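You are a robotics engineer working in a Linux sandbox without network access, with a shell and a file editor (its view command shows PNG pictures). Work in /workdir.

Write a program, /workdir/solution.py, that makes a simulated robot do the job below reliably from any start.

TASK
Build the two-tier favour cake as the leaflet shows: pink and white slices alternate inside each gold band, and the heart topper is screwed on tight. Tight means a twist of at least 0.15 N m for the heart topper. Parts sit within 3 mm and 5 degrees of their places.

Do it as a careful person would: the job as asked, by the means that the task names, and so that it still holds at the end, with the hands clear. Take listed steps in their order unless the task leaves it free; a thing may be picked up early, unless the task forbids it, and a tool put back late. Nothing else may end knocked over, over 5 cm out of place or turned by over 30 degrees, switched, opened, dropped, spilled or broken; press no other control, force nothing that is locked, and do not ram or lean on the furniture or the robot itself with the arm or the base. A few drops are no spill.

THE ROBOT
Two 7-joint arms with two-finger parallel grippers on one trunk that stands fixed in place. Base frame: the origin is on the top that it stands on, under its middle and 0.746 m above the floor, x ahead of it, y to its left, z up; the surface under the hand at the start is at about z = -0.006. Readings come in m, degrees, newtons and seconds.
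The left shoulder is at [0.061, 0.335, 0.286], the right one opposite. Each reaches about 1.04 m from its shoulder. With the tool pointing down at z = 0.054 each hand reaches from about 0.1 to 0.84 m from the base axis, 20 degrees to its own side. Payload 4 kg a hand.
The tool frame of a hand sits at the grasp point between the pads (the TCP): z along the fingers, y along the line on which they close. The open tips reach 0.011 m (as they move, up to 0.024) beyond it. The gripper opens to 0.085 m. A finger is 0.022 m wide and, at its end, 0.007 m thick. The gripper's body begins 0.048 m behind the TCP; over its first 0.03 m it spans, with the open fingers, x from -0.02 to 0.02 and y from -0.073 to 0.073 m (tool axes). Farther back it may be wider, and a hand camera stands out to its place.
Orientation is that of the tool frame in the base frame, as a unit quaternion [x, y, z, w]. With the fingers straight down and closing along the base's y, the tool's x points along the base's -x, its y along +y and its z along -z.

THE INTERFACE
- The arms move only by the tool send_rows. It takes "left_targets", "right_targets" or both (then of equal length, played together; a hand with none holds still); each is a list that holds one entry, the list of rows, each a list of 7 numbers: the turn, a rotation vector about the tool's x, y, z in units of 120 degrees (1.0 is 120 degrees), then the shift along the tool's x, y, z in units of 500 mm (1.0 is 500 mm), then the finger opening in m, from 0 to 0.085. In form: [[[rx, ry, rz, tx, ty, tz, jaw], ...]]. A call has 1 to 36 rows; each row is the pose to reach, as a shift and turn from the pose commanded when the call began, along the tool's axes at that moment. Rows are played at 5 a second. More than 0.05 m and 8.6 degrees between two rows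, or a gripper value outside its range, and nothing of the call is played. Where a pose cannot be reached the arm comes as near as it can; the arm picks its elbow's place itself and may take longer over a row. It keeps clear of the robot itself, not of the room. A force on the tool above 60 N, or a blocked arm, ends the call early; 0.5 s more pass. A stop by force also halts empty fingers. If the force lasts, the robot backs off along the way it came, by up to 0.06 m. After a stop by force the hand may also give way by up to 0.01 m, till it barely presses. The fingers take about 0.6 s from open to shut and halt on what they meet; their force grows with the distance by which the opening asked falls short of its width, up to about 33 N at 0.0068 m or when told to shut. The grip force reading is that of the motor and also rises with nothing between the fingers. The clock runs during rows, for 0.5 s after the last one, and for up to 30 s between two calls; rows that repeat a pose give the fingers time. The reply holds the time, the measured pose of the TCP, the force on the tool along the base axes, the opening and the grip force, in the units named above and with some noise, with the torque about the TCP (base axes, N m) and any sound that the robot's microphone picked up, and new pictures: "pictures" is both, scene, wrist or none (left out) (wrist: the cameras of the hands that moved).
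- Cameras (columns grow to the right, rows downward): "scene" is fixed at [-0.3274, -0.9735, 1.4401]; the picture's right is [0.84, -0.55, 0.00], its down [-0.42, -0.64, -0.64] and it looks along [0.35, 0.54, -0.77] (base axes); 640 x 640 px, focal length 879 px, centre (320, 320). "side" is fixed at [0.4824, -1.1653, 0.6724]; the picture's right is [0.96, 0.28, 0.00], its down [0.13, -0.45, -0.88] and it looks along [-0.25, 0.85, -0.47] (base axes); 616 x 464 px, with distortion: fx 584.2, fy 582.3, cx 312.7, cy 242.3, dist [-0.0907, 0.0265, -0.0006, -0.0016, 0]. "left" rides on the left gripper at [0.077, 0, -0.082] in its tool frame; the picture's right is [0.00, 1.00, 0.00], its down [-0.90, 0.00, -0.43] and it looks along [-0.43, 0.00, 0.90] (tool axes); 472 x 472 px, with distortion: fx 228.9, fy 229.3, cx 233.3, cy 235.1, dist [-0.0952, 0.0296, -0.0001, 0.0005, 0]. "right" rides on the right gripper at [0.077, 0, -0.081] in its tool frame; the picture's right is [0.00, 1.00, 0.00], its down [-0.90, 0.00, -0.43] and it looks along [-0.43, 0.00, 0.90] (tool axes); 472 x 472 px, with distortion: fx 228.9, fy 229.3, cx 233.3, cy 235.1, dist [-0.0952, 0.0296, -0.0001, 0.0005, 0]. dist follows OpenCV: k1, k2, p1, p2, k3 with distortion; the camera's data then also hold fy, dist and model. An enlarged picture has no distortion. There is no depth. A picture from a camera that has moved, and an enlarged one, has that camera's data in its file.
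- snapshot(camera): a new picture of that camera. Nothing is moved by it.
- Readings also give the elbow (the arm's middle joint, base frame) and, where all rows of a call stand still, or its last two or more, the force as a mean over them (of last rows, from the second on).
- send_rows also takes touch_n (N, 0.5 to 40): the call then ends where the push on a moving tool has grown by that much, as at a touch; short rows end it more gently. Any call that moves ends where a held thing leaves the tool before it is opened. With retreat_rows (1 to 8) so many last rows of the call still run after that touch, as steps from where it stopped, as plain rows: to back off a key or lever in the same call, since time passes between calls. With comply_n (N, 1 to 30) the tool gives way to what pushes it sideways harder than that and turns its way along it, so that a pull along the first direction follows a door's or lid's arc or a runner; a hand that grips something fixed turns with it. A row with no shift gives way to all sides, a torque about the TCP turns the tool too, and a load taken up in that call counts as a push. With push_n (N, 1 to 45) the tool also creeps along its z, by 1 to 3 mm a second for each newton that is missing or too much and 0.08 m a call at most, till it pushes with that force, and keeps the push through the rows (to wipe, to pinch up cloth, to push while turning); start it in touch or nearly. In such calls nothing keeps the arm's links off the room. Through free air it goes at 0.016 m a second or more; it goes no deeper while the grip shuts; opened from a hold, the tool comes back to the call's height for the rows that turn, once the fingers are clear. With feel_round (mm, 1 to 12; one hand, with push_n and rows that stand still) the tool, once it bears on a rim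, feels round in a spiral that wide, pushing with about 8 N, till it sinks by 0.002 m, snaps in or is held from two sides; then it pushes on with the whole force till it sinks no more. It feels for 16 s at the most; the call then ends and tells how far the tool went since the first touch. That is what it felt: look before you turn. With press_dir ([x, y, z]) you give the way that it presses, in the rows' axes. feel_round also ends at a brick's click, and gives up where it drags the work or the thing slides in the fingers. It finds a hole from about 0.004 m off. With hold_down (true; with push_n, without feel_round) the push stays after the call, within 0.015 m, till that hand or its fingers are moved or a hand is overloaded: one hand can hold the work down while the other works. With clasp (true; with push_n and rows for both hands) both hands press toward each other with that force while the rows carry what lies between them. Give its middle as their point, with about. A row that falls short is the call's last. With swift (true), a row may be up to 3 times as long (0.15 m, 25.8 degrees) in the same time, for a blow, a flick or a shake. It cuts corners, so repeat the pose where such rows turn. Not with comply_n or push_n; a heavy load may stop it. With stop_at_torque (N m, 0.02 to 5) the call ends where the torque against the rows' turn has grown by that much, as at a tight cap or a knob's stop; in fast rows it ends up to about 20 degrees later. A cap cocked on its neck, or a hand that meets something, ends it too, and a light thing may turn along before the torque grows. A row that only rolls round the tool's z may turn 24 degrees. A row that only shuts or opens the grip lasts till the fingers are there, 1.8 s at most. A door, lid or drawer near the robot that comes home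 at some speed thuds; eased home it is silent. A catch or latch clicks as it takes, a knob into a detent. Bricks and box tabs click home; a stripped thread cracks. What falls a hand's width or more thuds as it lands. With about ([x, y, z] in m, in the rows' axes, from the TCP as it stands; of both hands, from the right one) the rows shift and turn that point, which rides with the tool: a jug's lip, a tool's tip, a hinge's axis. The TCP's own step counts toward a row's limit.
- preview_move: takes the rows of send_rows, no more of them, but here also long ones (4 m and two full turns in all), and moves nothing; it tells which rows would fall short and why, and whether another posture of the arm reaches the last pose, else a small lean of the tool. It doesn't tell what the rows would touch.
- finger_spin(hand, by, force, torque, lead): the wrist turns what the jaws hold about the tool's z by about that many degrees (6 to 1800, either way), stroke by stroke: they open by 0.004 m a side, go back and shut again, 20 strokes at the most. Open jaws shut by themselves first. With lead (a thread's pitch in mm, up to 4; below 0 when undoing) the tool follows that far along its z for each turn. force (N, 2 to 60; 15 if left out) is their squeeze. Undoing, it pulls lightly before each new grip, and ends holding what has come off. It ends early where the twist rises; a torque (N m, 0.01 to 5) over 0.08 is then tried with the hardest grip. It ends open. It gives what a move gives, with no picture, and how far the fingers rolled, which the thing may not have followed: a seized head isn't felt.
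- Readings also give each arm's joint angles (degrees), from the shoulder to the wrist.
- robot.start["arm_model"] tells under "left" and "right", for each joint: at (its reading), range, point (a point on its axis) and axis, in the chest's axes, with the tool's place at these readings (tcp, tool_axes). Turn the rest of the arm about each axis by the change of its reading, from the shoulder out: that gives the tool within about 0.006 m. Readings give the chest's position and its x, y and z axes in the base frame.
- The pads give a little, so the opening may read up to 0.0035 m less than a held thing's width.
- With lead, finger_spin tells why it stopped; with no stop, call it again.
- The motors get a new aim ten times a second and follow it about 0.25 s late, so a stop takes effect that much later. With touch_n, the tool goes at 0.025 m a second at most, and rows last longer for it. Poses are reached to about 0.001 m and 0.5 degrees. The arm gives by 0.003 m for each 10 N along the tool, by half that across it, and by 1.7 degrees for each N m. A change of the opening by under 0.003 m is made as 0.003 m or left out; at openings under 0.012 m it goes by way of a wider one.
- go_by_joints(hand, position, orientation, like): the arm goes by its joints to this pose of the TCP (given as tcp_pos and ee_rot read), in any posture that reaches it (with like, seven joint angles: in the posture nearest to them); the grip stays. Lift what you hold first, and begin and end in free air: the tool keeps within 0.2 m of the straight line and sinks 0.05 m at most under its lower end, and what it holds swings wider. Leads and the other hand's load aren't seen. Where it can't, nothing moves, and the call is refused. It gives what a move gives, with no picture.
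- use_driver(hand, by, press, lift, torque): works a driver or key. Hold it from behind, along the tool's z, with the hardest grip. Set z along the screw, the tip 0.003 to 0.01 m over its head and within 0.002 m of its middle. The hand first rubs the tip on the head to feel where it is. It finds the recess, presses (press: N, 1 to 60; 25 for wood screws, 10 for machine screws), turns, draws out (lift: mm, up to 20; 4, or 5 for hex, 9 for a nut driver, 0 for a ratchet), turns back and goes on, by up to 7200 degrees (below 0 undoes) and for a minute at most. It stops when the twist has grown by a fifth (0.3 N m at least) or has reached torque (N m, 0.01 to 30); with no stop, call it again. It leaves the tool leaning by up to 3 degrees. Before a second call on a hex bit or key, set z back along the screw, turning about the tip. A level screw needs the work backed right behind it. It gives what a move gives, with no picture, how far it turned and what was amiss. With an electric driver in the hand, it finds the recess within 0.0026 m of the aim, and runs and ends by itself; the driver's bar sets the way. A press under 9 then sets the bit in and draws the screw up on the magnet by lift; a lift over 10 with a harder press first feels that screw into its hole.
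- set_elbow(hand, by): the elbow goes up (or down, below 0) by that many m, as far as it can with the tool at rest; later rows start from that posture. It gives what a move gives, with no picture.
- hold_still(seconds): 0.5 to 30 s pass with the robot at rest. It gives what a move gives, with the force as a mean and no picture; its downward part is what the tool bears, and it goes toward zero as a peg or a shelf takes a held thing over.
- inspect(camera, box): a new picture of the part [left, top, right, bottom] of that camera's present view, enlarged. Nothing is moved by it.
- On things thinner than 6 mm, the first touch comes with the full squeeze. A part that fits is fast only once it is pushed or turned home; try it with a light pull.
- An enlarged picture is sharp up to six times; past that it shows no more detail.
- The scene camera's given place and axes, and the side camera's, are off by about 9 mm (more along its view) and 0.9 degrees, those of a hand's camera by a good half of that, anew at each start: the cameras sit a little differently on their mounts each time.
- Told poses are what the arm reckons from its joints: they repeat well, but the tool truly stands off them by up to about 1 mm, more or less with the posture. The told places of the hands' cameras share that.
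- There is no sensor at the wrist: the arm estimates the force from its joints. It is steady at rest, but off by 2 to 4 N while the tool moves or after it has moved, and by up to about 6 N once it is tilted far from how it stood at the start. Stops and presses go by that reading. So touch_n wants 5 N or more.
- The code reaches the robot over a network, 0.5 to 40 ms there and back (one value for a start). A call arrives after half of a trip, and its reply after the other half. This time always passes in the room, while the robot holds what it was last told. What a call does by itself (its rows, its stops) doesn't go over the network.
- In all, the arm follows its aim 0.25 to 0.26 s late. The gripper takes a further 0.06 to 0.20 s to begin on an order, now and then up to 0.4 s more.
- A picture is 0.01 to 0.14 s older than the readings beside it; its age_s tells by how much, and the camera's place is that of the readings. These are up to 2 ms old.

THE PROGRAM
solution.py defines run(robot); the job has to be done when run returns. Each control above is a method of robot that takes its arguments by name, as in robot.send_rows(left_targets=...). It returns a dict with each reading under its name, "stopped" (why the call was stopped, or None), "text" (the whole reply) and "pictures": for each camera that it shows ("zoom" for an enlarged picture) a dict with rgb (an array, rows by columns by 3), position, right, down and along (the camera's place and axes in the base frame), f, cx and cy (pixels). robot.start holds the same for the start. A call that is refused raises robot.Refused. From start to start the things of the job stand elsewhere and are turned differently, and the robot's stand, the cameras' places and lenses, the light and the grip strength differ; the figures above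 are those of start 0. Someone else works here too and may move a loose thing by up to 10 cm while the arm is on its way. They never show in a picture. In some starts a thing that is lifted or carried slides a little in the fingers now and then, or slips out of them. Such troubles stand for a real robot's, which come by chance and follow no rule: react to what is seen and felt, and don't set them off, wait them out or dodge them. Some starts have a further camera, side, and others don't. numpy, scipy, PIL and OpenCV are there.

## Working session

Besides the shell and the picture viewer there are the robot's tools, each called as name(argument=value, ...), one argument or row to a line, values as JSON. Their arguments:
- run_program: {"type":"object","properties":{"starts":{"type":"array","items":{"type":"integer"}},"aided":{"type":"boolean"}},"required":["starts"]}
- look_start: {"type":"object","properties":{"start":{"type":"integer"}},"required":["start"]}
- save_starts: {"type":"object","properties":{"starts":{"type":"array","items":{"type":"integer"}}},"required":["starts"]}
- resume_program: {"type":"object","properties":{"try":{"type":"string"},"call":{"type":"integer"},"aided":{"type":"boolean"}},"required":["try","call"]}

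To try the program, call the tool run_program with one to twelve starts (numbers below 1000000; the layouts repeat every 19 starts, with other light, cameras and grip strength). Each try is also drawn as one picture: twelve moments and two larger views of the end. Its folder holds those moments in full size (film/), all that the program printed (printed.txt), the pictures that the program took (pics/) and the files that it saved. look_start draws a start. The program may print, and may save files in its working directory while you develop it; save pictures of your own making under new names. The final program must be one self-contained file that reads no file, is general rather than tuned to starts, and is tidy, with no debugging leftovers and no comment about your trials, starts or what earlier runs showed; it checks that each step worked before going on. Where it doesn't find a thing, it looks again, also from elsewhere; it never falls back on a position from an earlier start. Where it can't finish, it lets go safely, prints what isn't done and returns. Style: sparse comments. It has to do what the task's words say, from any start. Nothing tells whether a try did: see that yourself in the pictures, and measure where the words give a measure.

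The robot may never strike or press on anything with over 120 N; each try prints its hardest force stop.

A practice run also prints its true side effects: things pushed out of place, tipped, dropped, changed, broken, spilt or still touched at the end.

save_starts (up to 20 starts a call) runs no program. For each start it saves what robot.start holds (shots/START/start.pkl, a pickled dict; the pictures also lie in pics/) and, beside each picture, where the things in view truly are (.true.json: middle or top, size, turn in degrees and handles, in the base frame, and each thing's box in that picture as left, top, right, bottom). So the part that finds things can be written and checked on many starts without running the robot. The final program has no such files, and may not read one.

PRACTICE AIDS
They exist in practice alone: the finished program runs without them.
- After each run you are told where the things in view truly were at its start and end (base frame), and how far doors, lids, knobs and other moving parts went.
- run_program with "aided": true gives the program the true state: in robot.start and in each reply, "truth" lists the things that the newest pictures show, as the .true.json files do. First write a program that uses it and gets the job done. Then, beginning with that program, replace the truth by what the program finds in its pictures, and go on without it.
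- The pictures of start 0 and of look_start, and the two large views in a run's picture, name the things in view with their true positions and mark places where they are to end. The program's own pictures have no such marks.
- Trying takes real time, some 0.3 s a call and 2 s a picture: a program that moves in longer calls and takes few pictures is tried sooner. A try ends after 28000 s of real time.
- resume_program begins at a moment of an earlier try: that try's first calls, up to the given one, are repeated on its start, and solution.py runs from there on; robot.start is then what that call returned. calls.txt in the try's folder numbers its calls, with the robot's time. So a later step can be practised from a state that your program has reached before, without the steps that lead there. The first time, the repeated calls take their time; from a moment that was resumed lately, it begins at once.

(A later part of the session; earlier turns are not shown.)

run_program(
  starts=[96,97,98,99,100,101,102,103,104,105,106,107],
)

```text
start 96: the program ran to its end; ended at 1123 s after 623 calls; force stops 0; side effects: none; picture: runs/051_start96/film.png
truly, at the start (base frame, m): cake board middle [0.291, -0.052, 0.071], turned -80.0 degrees; long white pillar middle [0.528, -0.391, 0.027], turned -106.0 degrees; large gold band middle [0.457, -0.244, 0.004], turned -79.0 degrees; silver tier plate middle [0.436, 0.099, 0.006], turned -79.0 degrees; short pink pillar middle [0.287, -0.434, 0.012], turned -54.0 degrees; small gold band middle [0.472, -0.265, 0.003], turned -78.0 degrees; large pink cake slice middle [0.13, 0.077, 0.023], turned -57.0 degrees; large white cake slice middle [0.166, 0.287, 0.023], turned -76.0 degrees; large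 pink cake slice middle [0.15, 0.187, 0.023], turned -83.0 degrees; large white cake slice middle [0.308, 0.112, 0.023], turned -84.0 degrees; large pink cake slice middle [0.265, 0.306, 0.023], turned -81.0 degrees; large white cake slice middle [0.285, 0.217, 0.023], turned -89.0 degrees; large pink cake slice middle [0.387, 0.21, 0.023], turned -78.0 degrees; large white cake slice middle [0.366, 0.309, 0.023], turned -67.0 degrees; small pink cake slice middle [0.121, -0.18, 0.018], turned -106.0 degrees; small white cake slice middle [0.261, -0.221, 0.018], turned -85.0 degrees
truly, at the end (base frame, m): cake board middle [0.291, -0.051, 0.071], turned -80.0 degrees; long white pillar middle [0.292, -0.051, 0.044], turned 3.0 degrees; large gold band middle [0.292, -0.051, 0.018], turned -83.0 degrees; silver tier plate middle [0.292, -0.051, 0.089], turned 77.0 degrees; short pink pillar middle [0.292, -0.051, 0.118], turned -60.0 degrees; small gold band middle [0.292, -0.051, 0.09], turned -168.0 degrees; large pink cake slice middle [0.283, -0.005, 0.04], turned 11.0 degrees; large white cake slice middle [0.319, -0.012, 0.04], turned -34.0 degrees; large pink cake slice middle [0.338, -0.043, 0.04], turned -79.0 degrees; large white cake slice middle [0.254, -0.025, 0.04], turned 56.0 degrees; large pink cake slice middle [0.246, -0.06, 0.04], turned 101.0 degrees; large white cake slice middle [0.331, -0.078, 0.04], turned -124.0 degrees; large pink cake slice middle [0.301, -0.097, 0.04], turned -169.0 degrees; large white cake slice middle [0.266, -0.09, 0.04], turned 146.0 degrees; small pink cake slice middle [0.281, -0.082, 0.108], turned 161.0 degrees; small white cake slice middle [0.303, -0.021, 0.108], turned -19.0 degrees

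start 97: the program ran to its end; ended at 990 s after 556 calls; force stops 0; side effects: none; picture: runs/051_start97/film.png
truly, at the start (base frame, m): cake board middle [0.255, 0.029, 0.074], turned -84.0 degrees; long white pillar middle [0.464, -0.319, 0.03], turned -108.0 degrees; large gold band middle [0.416, -0.174, 0.007], turned -91.0 degrees; silver tier plate middle [0.451, 0.151, 0.009], turned -83.0 degrees; short pink pillar middle [0.383, -0.296, 0.015], turned -64.0 degrees; small gold band middle [0.402, -0.191, 0.006], turned -87.0 degrees; large pink cake slice middle [0.168, 0.178, 0.026], turned -103.0 degrees; large white cake slice middle [0.195, 0.398, 0.026], turned -78.0 degrees; large pink cake slice middle [0.205, 0.287, 0.026], turned -87.0 degrees; large white cake slice middle [0.304, 0.181, 0.026], turned -93.0 degrees; large pink cake slice middle [0.3, 0.405, 0.026], turned -100.0 degrees; large white cake slice middle [0.293, 0.267, 0.026], turned -83.0 degrees; large pink cake slice middle [0.424, 0.279, 0.026], turned -81.0 degrees; large white cake slice middle [0.407, 0.381, 0.026], turned -64.0 degrees; small pink cake slice middle [0.131, -0.172, 0.021], turned -59.0 degrees; small white cake slice middle [0.102, -0.017, 0.021], turned -81.0 degrees
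truly, at the end (base frame, m): cake board middle [0.255, 0.03, 0.074], turned -84.0 degrees; long white pillar middle [0.256, 0.031, 0.047], turned -62.0 degrees; large gold band middle [0.256, 0.03, 0.021], turned 0.0 degrees; silver tier plate middle [0.256, 0.03, 0.091], turned 67.0 degrees; short pink pillar middle [0.255, 0.03, 0.121], turned -109.0 degrees; small gold band middle [0.255, 0.031, 0.093], turned -5.0 degrees; large pink cake slice middle [0.303, 0.031, 0.043], turned -89.0 degrees; large white cake slice middle [0.29, -0.002, 0.043], turned -134.0 degrees; large pink cake slice middle [0.209, 0.029, 0.043], turned 91.0 degrees; large white cake slice middle [0.222, 0.062, 0.043], turned 46.0 degrees; large pink cake slice middle [0.255, 0.077, 0.043], turned 1.0 degrees; large white cake slice middle [0.223, -0.003, 0.043], turned 136.0 degrees; large pink cake slice middle [0.257, -0.017, 0.043], turned -179.0 degrees; large white cake slice middle [0.288, 0.064, 0.043], turned -44.0 degrees; small pink cake slice middle [0.29, 0.031, 0.111], turned -89.0 degrees; small white cake slice middle [0.223, 0.031, 0.111], turned 91.0 degrees

start 98: the program ran to its end; ended at 1054 s after 593 calls; force stops 0; side effects: none; picture: runs/051_start98/film.png
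truly, at the start (base frame, m): cake board middle [0.279, 0.075, 0.068], turned -100.0 degrees; long white pillar middle [0.335, -0.258, 0.024], turned -107.0 degrees; large gold band middle [0.389, -0.15, 0.001], turned -98.0 degrees; silver tier plate middle [0.468, 0.167, 0.002], turned -98.0 degrees; short pink pillar middle [0.137, -0.254, 0.009], turned -127.0 degrees; small gold band middle [0.382, -0.165, 0.0], turned -106.0 degrees; large pink cake slice middle [0.127, 0.204, 0.02], turned -101.0 degrees; large white cake slice middle [0.269, 0.423, 0.02], turned -68.0 degrees; large pink cake slice middle [0.202, 0.32, 0.02], turned -132.0 degrees; large white cake slice middle [0.319, 0.219, 0.02], turned -86.0 degrees; large pink cake slice middle [0.377, 0.417, 0.02], turned -92.0 degrees; large white cake slice middle [0.335, 0.314, 0.02], turned -74.0 degrees; large pink cake slice middle [0.45, 0.296, 0.02], turned -84.0 degrees; large white cake slice middle [0.495, 0.376, 0.02], turned -94.0 degrees; small pink cake slice middle [0.077, -0.102, 0.015], turned -102.0 degrees; small white cake slice middle [0.092, 0.028, 0.015], turned -104.0 degrees
truly, at the end (base frame, m): cake board middle [0.279, 0.077, 0.068], turned -97.0 degrees; long white pillar middle [0.28, 0.077, 0.041], turned -125.0 degrees; large gold band middle [0.279, 0.077, 0.014], turned 47.0 degrees; silver tier plate middle [0.279, 0.077, 0.085], turned 92.0 degrees; short pink pillar middle [0.28, 0.077, 0.115], turned -138.0 degrees; small gold band middle [0.279, 0.076, 0.087], turned -41.0 degrees; large pink cake slice middle [0.275, 0.03, 0.037], turned 174.0 degrees; large white cake slice middle [0.243, 0.047, 0.037], turned 129.0 degrees; large pink cake slice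 middle [0.326, 0.072, 0.037], turned -96.0 degrees; large white cake slice middle [0.25, 0.112, 0.037], turned 39.0 degrees; large pink cake slice middle [0.285, 0.123, 0.037], turned -6.0 degrees; large white cake slice middle [0.316, 0.107, 0.037], turned -51.0 degrees; large pink cake slice middle [0.233, 0.081, 0.037], turned 84.0 degrees; large white cake slice middle [0.31, 0.041, 0.037], turned -141.0 degrees; small pink cake slice middle [0.26, 0.05, 0.105], turned 143.0 degrees; small white cake slice middle [0.293, 0.046, 0.105], turned -156.0 degrees

start 99: the program ran to its end; ended at 993 s after 561 calls; force stops 0; side effects: none; picture: runs/051_start99/film.png
truly, at the start (base frame, m): cake board middle [0.229, -0.106, 0.071], turned -79.0 degrees; long white pillar middle [0.436, -0.45, 0.027], turned -79.0 degrees; large gold band middle [0.436, -0.29, 0.004], turned -77.0 degrees; silver tier plate middle [0.4, 0.007, 0.005], turned -86.0 degrees; short pink pillar middle [0.324, -0.497, 0.012], turned -65.0 degrees; small gold band middle [0.421, -0.297, 0.003], turned -63.0 degrees; large pink cake slice middle [0.136, 0.029, 0.023], turned -76.0 degrees; large white cake slice middle [0.085, 0.218, 0.023], turned -68.0 degrees; large pink cake slice middle [0.125, 0.135, 0.023], turned -82.0 degrees; large white cake slice middle [0.239, 0.05, 0.023], turned -74.0 degrees; large pink cake slice middle [0.212, 0.263, 0.023], turned -60.0 degrees; large white cake slice middle [0.227, 0.165, 0.023], turned -80.0 degrees; large pink cake slice middle [0.345, 0.147, 0.023], turned -81.0 degrees; large white cake slice middle [0.306, 0.257, 0.023], turned -77.0 degrees; small pink cake slice middle [0.196, -0.345, 0.018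], turned -77.0 degrees; small white cake slice middle [0.217, -0.251, 0.018], turned -74.0 degrees
truly, at the end (base frame, m): cake board middle [0.228, -0.105, 0.071], turned -76.0 degrees; long white pillar middle [0.228, -0.105, 0.044], turned -63.0 degrees; large gold band middle [0.228, -0.105, 0.017], turned -91.0 degrees; silver tier plate middle [0.227, -0.105, 0.088], turned -115.0 degrees; short pink pillar middle [0.228, -0.106, 0.118], turned -52.0 degrees; small gold band middle [0.228, -0.105, 0.09], turned -104.0 degrees; large pink cake slice middle [0.24, -0.149, 0.04], turned -165.0 degrees; large white cake slice middle [0.251, -0.065, 0.04], turned -29.0 degrees; large pink cake slice middle [0.217, -0.061, 0.04], turned 16.0 degrees; large white cake slice middle [0.268, -0.128, 0.04], turned -120.0 degrees; large pink cake slice middle [0.273, -0.093, 0.04], turned -75.0 degrees; large white cake slice middle [0.204, -0.146, 0.04], turned 150.0 degrees; large pink cake slice middle [0.183, -0.118, 0.04], turned 106.0 degrees; large white cake slice middle [0.187, -0.083, 0.04], turned 60.0 degrees; small pink cake slice middle [0.219, -0.138, 0.108], turned 165.0 degrees; small white cake slice middle [0.252, -0.129, 0.108], turned -135.0 degrees

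start 100: the program ran to its end; ended at 977 s after 547 calls; force stops 0; side effects: none; picture: runs/051_start100/film.png
truly, at the start (base frame, m): cake board middle [0.279, -0.092, 0.069], turned -81.0 degrees; long white pillar middle [0.362, -0.506, 0.026], turned -77.0 degrees; large gold band middle [0.442, -0.294, 0.003], turned -85.0 degrees; silver tier plate middle [0.446, 0.032, 0.004], turned -85.0 degrees; short pink pillar middle [0.238, -0.443, 0.011], turned -69.0 degrees; small gold band middle [0.443, -0.283, 0.002], turned -84.0 degrees; large pink cake slice middle [0.114, -0.033, 0.022], turned -94.0 degrees; large white cake slice middle [0.108, 0.173, 0.022], turned -87.0 degrees; large pink cake slice middle [0.199, 0.135, 0.022], turned -84.0 degrees; large white cake slice middle [0.317, 0.07, 0.022], turned -84.0 degrees; large pink cake slice middle [0.279, 0.271, 0.022], turned -97.0 degrees; large white cake slice middle [0.307, 0.156, 0.022], turned -103.0 degrees; large pink cake slice middle [0.407, 0.143, 0.022], turned -84.0 degrees; large white cake slice middle [0.372, 0.271, 0.022], turned -86.0 degrees; small pink cake slice middle [0.149, -0.267, 0.017], turned -69.0 degrees; small white cake slice middle [0.118, -0.163, 0.017], turned -106.0 degrees
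truly, at the end (base frame, m): cake board middle [0.279, -0.091, 0.069], turned -79.0 degrees; long white pillar middle [0.28, -0.092, 0.043], turned -70.0 degrees; large gold band middle [0.279, -0.092, 0.016], turned 12.0 degrees; silver tier plate middle [0.28, -0.092, 0.087], turned 132.0 degrees; short pink pillar middle [0.28, -0.092, 0.117], turned -32.0 degrees; small gold band middle [0.28, -0.093, 0.089], turned -132.0 degrees; large pink cake slice middle [0.285, -0.138, 0.039], turned -173.0 degrees; large white cake slice middle [0.243, -0.062, 0.039], turned 52.0 degrees; large pink cake slice middle [0.275, -0.046, 0.039], turned 7.0 degrees; large white cake slice middle [0.317, -0.12, 0.039], turned -128.0 degrees; large pink cake slice middle [0.326, -0.086, 0.039], turned -83.0 degrees; large white cake slice middle [0.308, -0.055, 0.039], turned -38.0 degrees; large pink cake slice middle [0.232, -0.097, 0.039], turned 97.0 degrees; large white cake slice middle [0.251, -0.129, 0.039], turned 142.0 degrees; small pink cake slice middle [0.269, -0.123, 0.107], turned 157.0 degrees; small white cake slice middle [0.248, -0.097, 0.107], turned 98.0 degrees

start 101: the program ran to its end; ended at 1053 s after 566 calls; force stops 0; side effects: none; picture: runs/051_start101/film.png
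truly, at the start (base frame, m): cake board middle [0.286, 0.047, 0.073], turned -100.0 degrees; long white pillar middle [0.287, -0.355, 0.03], turned -65.0 degrees; large gold band middle [0.379, -0.188, 0.007], turned -100.0 degrees; silver tier plate middle [0.472, 0.103, 0.008], turned -102.0 degrees; short pink pillar middle [0.154, -0.339, 0.015], turned -76.0 degrees; small gold band middle [0.363, -0.204, 0.006], turned -92.0 degrees; large pink cake slice middle [0.22, 0.202, 0.026], turned -102.0 degrees; large white cake slice middle [0.188, 0.419, 0.026], turned -77.0 degrees; large pink cake slice middle [0.263, 0.314, 0.026], turned -100.0 degrees; large white cake slice middle [0.36, 0.186, 0.026], turned -105.0 degrees; large pink cake slice middle [0.385, 0.395, 0.026], turned -67.0 degrees; large white cake slice middle [0.348, 0.274, 0.026], turned -102.0 degrees; large pink cake slice middle [0.448, 0.259, 0.026], turned -109.0 degrees; large white cake slice middle [0.496, 0.348, 0.026], turned -126.0 degrees; small pink cake slice middle [0.185, -0.154, 0.021], turned -101.0 degrees; small white cake slice middle [0.098, 0.037, 0.021], turned -64.0 degrees
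truly, at the end (base frame, m): cake board middle [0.287, 0.047, 0.073], turned -100.0 degrees; long white pillar middle [0.288, 0.048, 0.046], turned -120.0 degrees; large gold band middle [0.288, 0.047, 0.02], turned 25.0 degrees; silver tier plate middle [0.287, 0.048, 0.091], turned 38.0 degrees; short pink pillar middle [0.287, 0.048, 0.12], turned -130.0 degrees; small gold band middle [0.288, 0.047, 0.092], turned 35.0 degrees; large pink cake slice middle [0.334, 0.04, 0.043], turned -100.0 degrees; large white cake slice middle [0.325, 0.074, 0.043], turned -55.0 degrees; large pink cake slice middle [0.296, 0.093, 0.043], turned -10.0 degrees; large white cake slice middle [0.314, 0.009, 0.043], turned -145.0 degrees; large pink cake slice middle [0.242, 0.055, 0.043], turned 81.0 degrees; large white cake slice middle [0.25, 0.02, 0.043], turned 125.0 degrees; large pink cake slice middle [0.28, 0.002, 0.043], turned 170.0 degrees; large white cake slice middle [0.261, 0.085, 0.043], turned 35.0 degrees; small pink cake slice middle [0.276, 0.079, 0.111], turned 20.0 degrees; small white cake slice middle [0.308, 0.074, 0.111], turned -41.0 degrees

start 102: the program ran to its end; ended at 1028 s after 576 calls; force stops 0; side effects: none; picture: runs/051_start102/film.png
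truly, at the start (base frame, m): cake board middle [0.258, 0.055, 0.07], turned -100.0 degrees; long white pillar middle [0.333, -0.321, 0.026], turned -60.0 degrees; large gold band middle [0.385, -0.165, 0.003], turned -100.0 degrees; silver tier plate middle [0.453, 0.085, 0.005], turned -102.0 degrees; short pink pillar middle [0.186, -0.347, 0.011], turned -64.0 degrees; small gold band middle [0.392, -0.159, 0.002], turned -106.0 degrees; large pink cake slice middle [0.257, 0.21, 0.022], turned -97.0 degrees; large white cake slice middle [0.166, 0.359, 0.022], turned -79.0 degrees; large pink cake slice middle [0.272, 0.312, 0.022], turned -117.0 degrees; large white cake slice middle [0.342, 0.184, 0.022], turned -100.0 degrees; large pink cake slice middle [0.36, 0.408, 0.022], turned -94.0 degrees; large white cake slice middle [0.362, 0.277, 0.022], turned -99.0 degrees; large pink cake slice middle [0.459, 0.21, 0.022], turned -104.0 degrees; large white cake slice middle [0.459, 0.373, 0.022], turned -69.0 degrees; small pink cake slice middle [0.08, -0.093, 0.017], turned -129.0 degrees; small white cake slice middle [0.119, 0.024, 0.017], turned -107.0 degrees
truly, at the end (base frame, m): cake board middle [0.26, 0.054, 0.07], turned -97.0 degrees; long white pillar middle [0.26, 0.055, 0.043], turned -66.0 degrees; large gold band middle [0.26, 0.054, 0.017], turned -2.0 degrees; silver tier plate middle [0.259, 0.054, 0.088], turned 41.0 degrees; short pink pillar middle [0.259, 0.055, 0.117], turned -117.0 degrees; small gold band middle [0.259, 0.054, 0.089], turned 1.0 degrees; large pink cake slice middle [0.214, 0.058, 0.039], turned 85.0 degrees; large white cake slice middle [0.29, 0.017, 0.039], turned -141.0 degrees; large pink cake slice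 middle [0.255, 0.007, 0.039], turned 174.0 degrees; large white cake slice middle [0.295, 0.083, 0.039], turned -50.0 degrees; large pink cake slice middle [0.265, 0.099, 0.039], turned -5.0 degrees; large white cake slice middle [0.224, 0.024, 0.039], turned 129.0 degrees; large pink cake slice middle [0.305, 0.049, 0.039], turned -96.0 degrees; large white cake slice middle [0.23, 0.089, 0.039], turned 40.0 degrees; small pink cake slice middle [0.24, 0.028, 0.107], turned 144.0 degrees; small white cake slice middle [0.278, 0.081, 0.107], turned -36.0 degrees

start 103: the program ran to its end; ended at 997 s after 570 calls; force stops 0; side effects: none; picture: runs/051_start103/film.png
truly, at the start (base frame, m): cake board middle [0.273, -0.072, 0.075], turned -83.0 degrees; long white pillar middle [0.396, -0.39, 0.031], turned -94.0 degrees; large gold band middle [0.446, -0.266, 0.008], turned -82.0 degrees; silver tier plate middle [0.437, 0.061, 0.01], turned -82.0 degrees; short pink pillar middle [0.324, -0.422, 0.016], turned -95.0 degrees; small gold band middle [0.449, -0.273, 0.007], turned -74.0 degrees; large pink cake slice middle [0.111, -0.05, 0.027], turned -115.0 degrees; large white cake slice middle [0.134, 0.236, 0.027], turned -68.0 degrees; large pink cake slice middle [0.118, 0.06, 0.027], turned -52.0 degrees; large white cake slice middle [0.253, 0.071, 0.027], turned -78.0 degrees; large pink cake slice middle [0.259, 0.306, 0.027], turned -93.0 degrees; large white cake slice middle [0.266, 0.201, 0.027], turned -78.0 degrees; large pink cake slice middle [0.384, 0.189, 0.027], turned -82.0 degrees; large white cake slice middle [0.371, 0.292, 0.027], turned -95.0 degrees; small pink cake slice middle [0.173, -0.235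, 0.022], turned -63.0 degrees; small white cake slice middle [0.12, -0.144, 0.022], turned -81.0 degrees
truly, at the end (base frame, m): cake board middle [0.273, -0.071, 0.075], turned -80.0 degrees; long white pillar middle [0.273, -0.07, 0.048], turned -93.0 degrees; large gold band middle [0.273, -0.072, 0.022], turned -102.0 degrees; silver tier plate middle [0.272, -0.071, 0.092], turned 136.0 degrees; short pink pillar middle [0.273, -0.071, 0.122], turned -93.0 degrees; small gold band middle [0.273, -0.071, 0.094], turned -132.0 degrees; large pink cake slice middle [0.281, -0.118, 0.044], turned -169.0 degrees; large white cake slice middle [0.299, -0.034, 0.044], turned -34.0 degrees; large pink cake slice middle [0.264, -0.025, 0.044], turned 11.0 degrees; large white cake slice middle [0.235, -0.045, 0.044], turned 56.0 degrees; large pink cake slice middle [0.319, -0.063, 0.044], turned -79.0 degrees; large white cake slice middle [0.311, -0.098, 0.044], turned -125.0 degrees; large pink cake slice middle [0.227, -0.081, 0.044], turned 101.0 degrees; large white cake slice middle [0.246, -0.111, 0.044], turned 146.0 degrees; small pink cake slice middle [0.252, -0.045, 0.112], turned 41.0 degrees; small white cake slice middle [0.24, -0.078, 0.112], turned 101.0 degrees

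start 104: the program ran to its end; ended at 971 s after 538 calls; force stops 0; side effects: none; picture: runs/051_start104/film.png
truly, at the start (base frame, m): cake board middle [0.26, 0.06, 0.073], turned -95.0 degrees; long white pillar middle [0.357, -0.286, 0.03], turned -109.0 degrees; large gold band middle [0.396, -0.157, 0.007], turned -94.0 degrees; silver tier plate middle [0.439, 0.062, 0.008], turned -94.0 degrees; short pink pillar middle [0.298, -0.341, 0.015], turned -98.0 degrees; small gold band middle [0.383, -0.173, 0.006], turned -101.0 degrees; large pink cake slice middle [0.112, 0.168, 0.026], turned -76.0 degrees; large white cake slice middle [0.177, 0.436, 0.026], turned -69.0 degrees; large pink cake slice middle [0.221, 0.244, 0.026], turned -72.0 degrees; large white cake slice middle [0.426, 0.199, 0.026], turned -106.0 degrees; large pink cake slice middle [0.306, 0.426, 0.026], turned -86.0 degrees; large white cake slice middle [0.291, 0.338, 0.026], turned -88.0 degrees; large pink cake slice middle [0.426, 0.283, 0.026], turned -96.0 degrees; large white cake slice middle [0.395, 0.401, 0.026], turned -101.0 degrees; small pink cake slice middle [0.134, -0.126, 0.021], turned -99.0 degrees; small white cake slice middle [0.106, 0.025, 0.021], turned -67.0 degrees
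truly, at the end (base frame, m): cake board middle [0.261, 0.06, 0.073], turned -95.0 degrees; long white pillar middle [0.26, 0.06, 0.047], turned -113.0 degrees; large gold band middle [0.261, 0.06, 0.02], turned 38.0 degrees; silver tier plate middle [0.26, 0.06, 0.091], turned 51.0 degrees; short pink pillar middle [0.26, 0.06, 0.12], turned -148.0 degrees; small gold band middle [0.259, 0.06, 0.093], turned 22.0 degrees; large pink cake slice middle [0.264, 0.106, 0.043], turned -3.0 degrees; large white cake slice middle [0.226, 0.029, 0.043], turned 132.0 degrees; large pink cake slice middle [0.307, 0.057, 0.043], turned -93.0 degrees; large white cake slice middle [0.295, 0.09, 0.043], turned -49.0 degrees; large pink cake slice middle [0.258, 0.013, 0.043], turned 177.0 degrees; large white cake slice middle [0.292, 0.025, 0.043], turned -138.0 degrees; large pink cake slice middle [0.214, 0.062, 0.043], turned 87.0 degrees; large white cake slice middle [0.231, 0.094, 0.043], turned 42.0 degrees; small pink cake slice middle [0.241, 0.032, 0.111], turned 146.0 degrees; small white cake slice middle [0.278, 0.087, 0.111], turned -33.0 degrees

start 105: the program ran to its end; ended at 1107 s after 629 calls; force stops 0; side effects: none; picture: runs/051_start105/film.png
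truly, at the start (base frame, m): cake board middle [0.268, -0.093, 0.073], turned -84.0 degrees; long white pillar middle [0.356, -0.494, 0.03], turned -72.0 degrees; large gold band middle [0.445, -0.276, 0.007], turned -82.0 degrees; silver tier plate middle [0.431, 0.043, 0.008], turned -80.0 degrees; short pink pillar middle [0.294, -0.492, 0.015], turned -92.0 degrees; small gold band middle [0.426, -0.292, 0.006], turned -74.0 degrees; large pink cake slice middle [0.209, 0.054, 0.026], turned -79.0 degrees; large white cake slice middle [0.063, 0.176, 0.026], turned -64.0 degrees; large pink cake slice middle [0.181, 0.16, 0.026], turned -76.0 degrees; large white cake slice middle [0.306, 0.07, 0.026], turned -68.0 degrees; large pink cake slice middle [0.195, 0.271, 0.026], turned -84.0 degrees; large white cake slice middle [0.277, 0.169, 0.026], turned -69.0 degrees; large pink cake slice middle [0.399, 0.164, 0.026], turned -101.0 degrees; large white cake slice middle [0.295, 0.285, 0.026], turned -64.0 degrees; small pink cake slice middle [0.185, -0.31, 0.021], turned -88.0 degrees; small white cake slice middle [0.244, -0.257, 0.021], turned -101.0 degrees
truly, at the end (base frame, m): cake board middle [0.267, -0.091, 0.073], turned -83.0 degrees; long white pillar middle [0.267, -0.091, 0.047], turned -61.0 degrees; large gold band middle [0.268, -0.091, 0.02], turned -104.0 degrees; silver tier plate middle [0.267, -0.091, 0.091], turned -87.0 degrees; short pink pillar middle [0.268, -0.092, 0.121], turned -87.0 degrees; small gold band middle [0.268, -0.091, 0.093], turned -104.0 degrees; large pink cake slice middle [0.275, -0.137, 0.043], turned -171.0 degrees; large white cake slice middle [0.306, -0.119, 0.043], turned -126.0 degrees; large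 pink cake slice middle [0.261, -0.045, 0.043], turned 9.0 degrees; large white cake slice middle [0.23, -0.064, 0.043], turned 54.0 degrees; large pink cake slice middle [0.314, -0.084, 0.043], turned -81.0 degrees; large white cake slice middle [0.24, -0.129, 0.043], turned 144.0 degrees; large pink cake slice middle [0.221, -0.099, 0.043], turned 99.0 degrees; large white cake slice middle [0.294, -0.053, 0.043], turned -36.0 degrees; small pink cake slice middle [0.256, -0.122, 0.111], turned 158.0 degrees; small white cake slice middle [0.288, -0.117, 0.111], turned -142.0 degrees

start 106: the program ran to its end; ended at 3122 s after 1519 calls; force stops 0; side effects: none; picture: runs/051_start106/film.png
truly, at the start (base frame, m): cake board middle [0.249, -0.087, 0.073], turned -81.0 degrees; long white pillar middle [0.373, -0.437, 0.03], turned -54.0 degrees; large gold band middle [0.408, -0.283, 0.007], turned -85.0 degrees; silver tier plate middle [0.415, 0.032, 0.008], turned -86.0 degrees; short pink pillar middle [0.295, -0.435, 0.015], turned -49.0 degrees; small gold band middle [0.398, -0.289, 0.006], turned -81.0 degrees; large pink cake slice middle [0.132, 0.062, 0.026], turned -81.0 degrees; large white cake slice middle [0.169, 0.254, 0.026], turned -70.0 degrees; large pink cake slice middle [0.188, 0.163, 0.026], turned -81.0 degrees; large white cake slice middle [0.251, 0.068, 0.026], turned -101.0 degrees; large pink cake slice middle [0.269, 0.256, 0.026], turned -76.0 degrees; large white cake slice middle [0.283, 0.169, 0.026], turned -86.0 degrees; large pink cake slice middle [0.393, 0.171, 0.026], turned -96.0 degrees; large white cake slice middle [0.367, 0.285, 0.026], turned -65.0 degrees; small pink cake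 slice middle [0.103, -0.236, 0.021], turned -105.0 degrees; small white cake slice middle [0.18, -0.273, 0.021], turned -78.0 degrees
truly, at the end (base frame, m): cake board middle [0.25, -0.087, 0.073], turned -81.0 degrees; long white pillar middle [0.25, -0.086, 0.047], turned -111.0 degrees; large gold band middle [0.249, -0.088, 0.02], turned -95.0 degrees; silver tier plate middle [0.25, -0.086, 0.091], turned 168.0 degrees; short pink pillar middle [0.25, -0.086, 0.121], turned -133.0 degrees; small gold band middle [0.249, -0.088, 0.092], turned 167.0 degrees; large pink cake slice middle [0.253, -0.134, 0.043], turned -175.0 degrees; large white cake slice middle [0.28, -0.051, 0.043], turned -41.0 degrees; large pink cake slice middle [0.246, -0.04, 0.043], turned 5.0 degrees; large white cake slice middle [0.285, -0.118, 0.043], turned -130.0 degrees; large pink cake slice middle [0.296, -0.084, 0.043], turned -86.0 degrees; large white cake slice middle [0.213, -0.057, 0.043], turned 50.0 degrees; large pink cake slice middle [0.202, -0.091, 0.043], turned 95.0 degrees; large white cake slice middle [0.219, -0.123, 0.043], turned 139.0 degrees; small pink cake slice middle [0.297, 0.081, 0.021], turned -60.0 degrees; small white cake slice middle [0.398, -0.18, 0.021], turned -90.0 degrees
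Stopped, because the left hand did not get there (out of reach). Not done: small slice, heart topper.

start 107: the program ran to its end; ended at 994 s after 549 calls; force stops 0; side effects: none; picture: runs/051_start107/film.png
truly, at the start (base frame, m): cake board middle [0.278, -0.06, 0.067], turned -83.0 degrees; long white pillar middle [0.423, -0.381, 0.023], turned -113.0 degrees; large gold band middle [0.437, -0.256, 0.0], turned -83.0 degrees; silver tier plate middle [0.43, 0.071, 0.002], turned -83.0 degrees; short pink pillar middle [0.25, -0.42, 0.008], turned -76.0 degrees; small gold band middle [0.446, -0.233, -0.001], turned -81.0 degrees; large pink cake slice middle [0.115, 0.023, 0.019], turned -90.0 degrees; large white cake slice middle [0.089, 0.143, 0.019], turned -96.0 degrees; large pink cake slice middle [0.186, 0.154, 0.019], turned -99.0 degrees; large white cake slice middle [0.308, 0.09, 0.019], turned -90.0 degrees; large pink cake slice middle [0.188, 0.306, 0.019], turned -81.0 degrees; large white cake slice middle [0.279, 0.212, 0.019], turned -77.0 degrees; large pink cake slice middle [0.379, 0.193, 0.019], turned -87.0 degrees; large white cake slice middle [0.374, 0.314, 0.019], turned -87.0 degrees; small pink cake slice middle [0.144, -0.238, 0.014], turned -102.0 degrees; small white cake slice middle [0.231, -0.225, 0.014], turned -82.0 degrees
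truly, at the end (base frame, m): cake board middle [0.277, -0.059, 0.067], turned -82.0 degrees; long white pillar middle [0.277, -0.06, 0.04], turned -106.0 degrees; large gold band middle [0.276, -0.061, 0.014], turned -121.0 degrees; silver tier plate middle [0.277, -0.06, 0.085], turned 149.0 degrees; short pink pillar middle [0.277, -0.06, 0.114], turned -40.0 degrees; small gold band middle [0.277, -0.061, 0.086], turned -144.0 degrees; large pink cake slice middle [0.27, -0.014, 0.036], turned 7.0 degrees; large white cake slice middle [0.305, -0.023, 0.036], turned -38.0 degrees; large pink cake slice middle [0.229, -0.066, 0.036], turned 97.0 degrees; large white cake slice middle [0.24, -0.032, 0.036], turned 52.0 degrees; large pink cake slice middle [0.323, -0.054, 0.036], turned -83.0 degrees; large white cake slice middle [0.313, -0.089, 0.036], turned -128.0 degrees; large pink cake slice middle [0.283, -0.106, 0.036], turned -173.0 degrees; large white cake slice middle [0.248, -0.097, 0.036], turned 142.0 degrees; small pink cake slice middle [0.309, -0.056, 0.104], turned -83.0 degrees; small white cake slice middle [0.289, -0.03, 0.104], turned -23.0 degrees
```

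```bash
cd /workdir; ls; ls runs | tail -30; ls runs/051_start106; cat runs/051_start106/printed.txt; wc -l runs/051_start106/calls.txt; cmp solution.py dev/final_051.py && echo same
```

```text
dev
pics
runs
shots
solution.py
start0
045_start82
045_start83
046_start81
047_start78
048_start76
049_start76
050_start84
050_start85
050_start86
050_start87
050_start88
050_start89
050_start90
050_start91
050_start92
050_start93
050_start94
050_start95
051_start100
051_start101
051_start102
051_start103
051_start104
051_start105
051_start106
051_start107
051_start96
051_start97
051_start98
051_start99
calls.txt
film
film.png
pics
printed.txt
solution.py
Stopped, because the left hand did not get there (out of reach). Not done: small slice, heart topper.
1519 runs/051_start106/calls.txt
same
```

View /workdir/runs/051_start106/film.png

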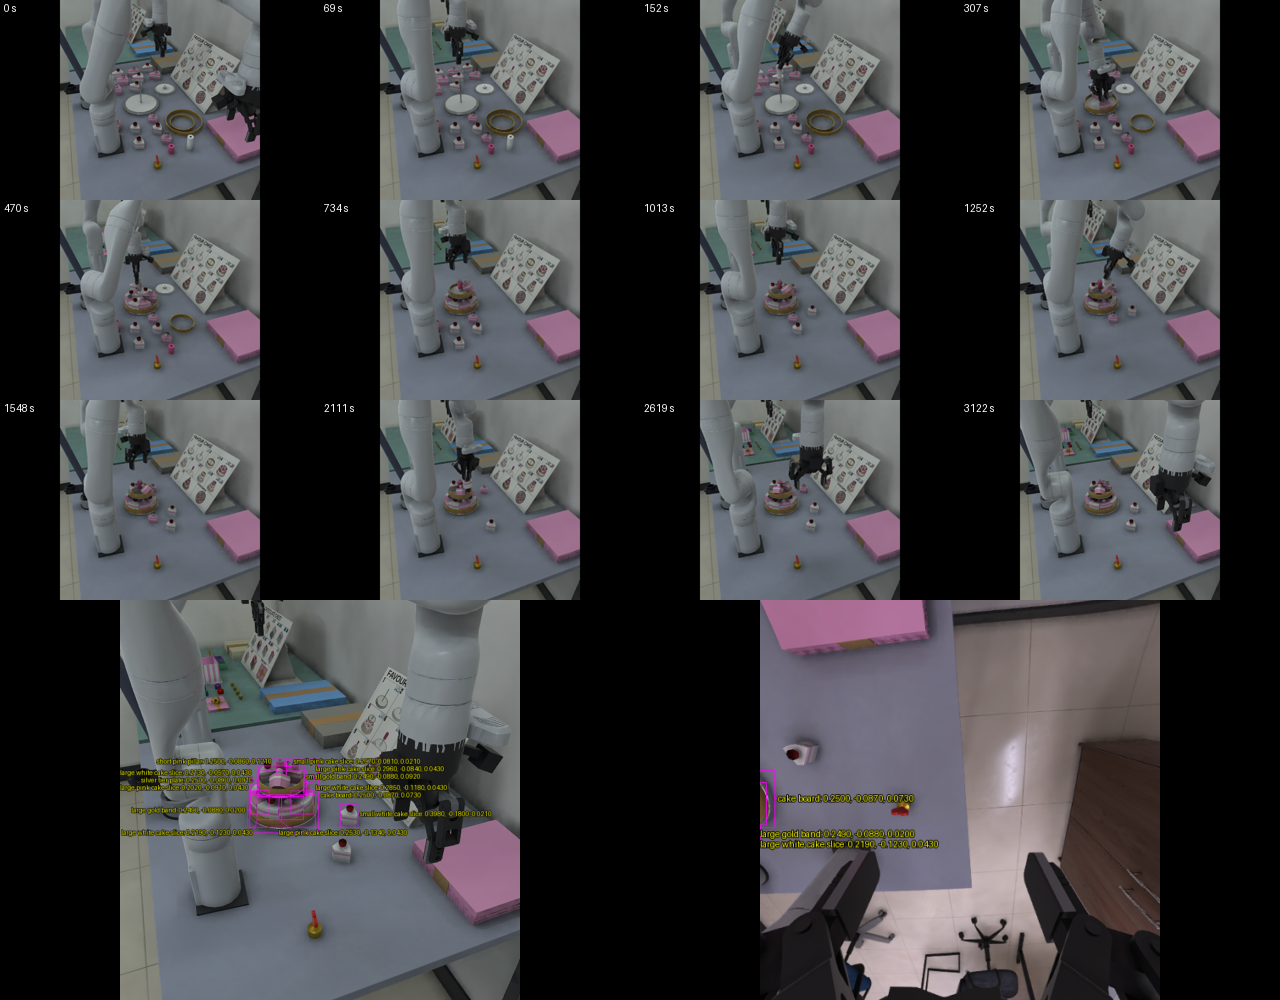

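```bash
cd /workdir; head -5 runs/051_start106/calls.txt | cut -c1-250; awk 'NR>=330 && NR<=520' runs/051_start106/calls.txt | cut -c1-160; ls runs/051_start106/pics | wc -l; ls runs/051_start106/pics | head -20
```

```text
1 5.6 s send_rows
2 7.5 s send_rows
3 12.9 s send_rows
4 12.9 s snapshot
5 16.7 s send_rows
330 611.7 s send_rows
331 611.8 s inspect
332 611.9 s inspect
333 613.2 s preview_move
334 617.1 s send_rows
335 617.2 s snapshot
336 617.3 s inspect
337 618.9 s send_rows
338 619.0 s inspect
339 621.0 s send_rows
340 622.3 s send_rows
341 624.0 s send_rows
342 624.1 s inspect
343 630.9 s send_rows
344 632.2 s send_rows
345 633.3 s send_rows
346 640.5 s send_rows
347 640.5 s snapshot
348 645.7 s send_rows
349 645.8 s snapshot
350 649.9 s send_rows
351 649.9 s snapshot
352 656.4 s send_rows
353 656.4 s snapshot
354 661.1 s send_rows
355 661.2 s snapshot
356 663.9 s set_elbow
357 668.2 s send_rows
358 668.3 s snapshot
359 674.3 s send_rows
360 679.0 s send_rows
361 679.1 s snapshot
362 683.2 s send_rows
363 683.2 s snapshot
364 686.6 s send_rows
365 686.7 s snapshot
366 692.7 s send_rows
367 692.8 s snapshot
368 697.4 s send_rows
369 697.5 s snapshot
370 699.1 s set_elbow
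371 703.4 s send_rows
372 703.5 s snapshot
373 708.3 s send_rows
374 712.6 s send_rows
375 712.7 s snapshot
376 712.7 s inspect
377 718.1 s send_rows
378 718.1 s snapshot
379 718.2 s inspect
380 734.0 s set_elbow
381 734.0 s preview_move
382 740.2 s send_rows
383 740.2 s snapshot
384 740.4 s inspect
385 742.0 s send_rows
386 742.0 s inspect
387 743.9 s send_rows
388 745.2 s send_rows
389 747.0 s send_rows
390 747.0 s inspect
391 752.8 s send_rows
392 752.9 s inspect
393 755.7 s send_rows
394 755.7 s inspect
395 758.3 s send_rows
396 758.4 s inspect
397 761.3 s send_rows
398 761.4 s inspect
399 763.6 s send_rows
400 764.8 s send_rows
401 765.9 s send_rows
402 767.6 s send_rows
403 767.7 s inspect
404 769.7 s send_rows
405 771.5 s send_rows
406 771.5 s inspect
407 773.5 s send_rows
408 775.5 s preview_move
409 778.6 s send_rows
410 778.7 s inspect
411 782.8 s send_rows
412 785.4 s send_rows
413 786.6 s send_rows
414 787.7 s send_rows
415 789.2 s send_rows
416 794.5 s send_rows
417 794.5 s snapshot
418 799.9 s send_rows
419 799.9 s snapshot
420 803.8 s set_elbow
421 806.3 s send_rows
422 806.3 s snapshot
423 808.1 s inspect
424 813.1 s send_rows
425 813.2 s snapshot
426 817.9 s send_rows
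427 818.0 s snapshot
428 823.6 s send_rows
429 823.7 s snapshot
430 829.7 s send_rows
431 834.1 s send_rows
432 834.1 s snapshot
433 838.3 s send_rows
434 838.4 s snapshot
435 841.9 s send_rows
436 842.0 s snapshot
437 848.2 s send_rows
438 848.2 s snapshot
439 852.7 s send_rows
440 852.8 s snapshot
441 857.9 s send_rows
442 858.0 s snapshot
443 863.2 s send_rows
444 867.6 s send_rows
445 867.6 s snapshot
446 867.7 s inspect
447 873.0 s send_rows
448 873.1 s snapshot
449 873.1 s inspect
450 889.1 s set_elbow
451 889.2 s preview_move
452 895.5 s send_rows
453 895.6 s snapshot
454 895.7 s inspect
455 897.3 s send_rows
456 897.4 s inspect
457 899.4 s send_rows
458 900.7 s send_rows
459 902.5 s send_rows
460 902.5 s inspect
461 910.0 s send_rows
462 911.8 s send_rows
463 911.8 s inspect
464 912.7 s inspect
465 914.0 s send_rows
466 917.5 s send_rows
467 919.7 s send_rows
468 920.8 s send_rows
469 922.0 s send_rows
470 923.3 s send_rows
471 923.3 s inspect
472 925.0 s set_elbow
473 925.1 s preview_move
474 932.3 s send_rows
475 932.3 s snapshot
476 932.4 s inspect
477 934.0 s send_rows
478 934.1 s inspect
479 935.9 s send_rows
480 937.2 s send_rows
481 939.0 s send_rows
482 939.0 s inspect
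483 945.0 s send_rows
484 945.1 s inspect
485 946.8 s send_rows
486 946.8 s inspect
487 948.7 s send_rows
488 948.7 s inspect
489 950.4 s send_rows
490 950.5 s inspect
491 952.6 s send_rows
492 953.8 s send_rows
493 954.9 s send_rows
494 956.4 s send_rows
495 956.5 s inspect
496 958.4 s send_rows
497 958.5 s inspect
498 960.4 s send_rows
499 960.5 s inspect
500 962.4 s send_rows
501 962.4 s inspect
502 963.7 s send_rows
503 964.9 s send_rows
504 966.6 s send_rows
505 966.6 s inspect
506 968.6 s send_rows
507 968.7 s inspect
508 970.4 s send_rows
509 970.5 s inspect
510 971.3 s inspect
511 972.7 s send_rows
512 973.8 s send_rows
513 974.9 s send_rows
514 977.2 s preview_move
515 981.2 s send_rows
516 981.2 s inspect
517 985.3 s send_rows
518 987.8 s send_rows
519 989.0 s send_rows
520 990.1 s send_rows
1170
000_left.json
000_left.png
000_right.json
000_right.png
000_scene.json
000_scene.png
000_side.json
000_side.png
006_left.json
006_left.png
008_left.json
008_left.png
011_left.json
011_left.png
013_left.json
013_left.png
016_left.json
016_left.png
019_left.json
019_left.png
```

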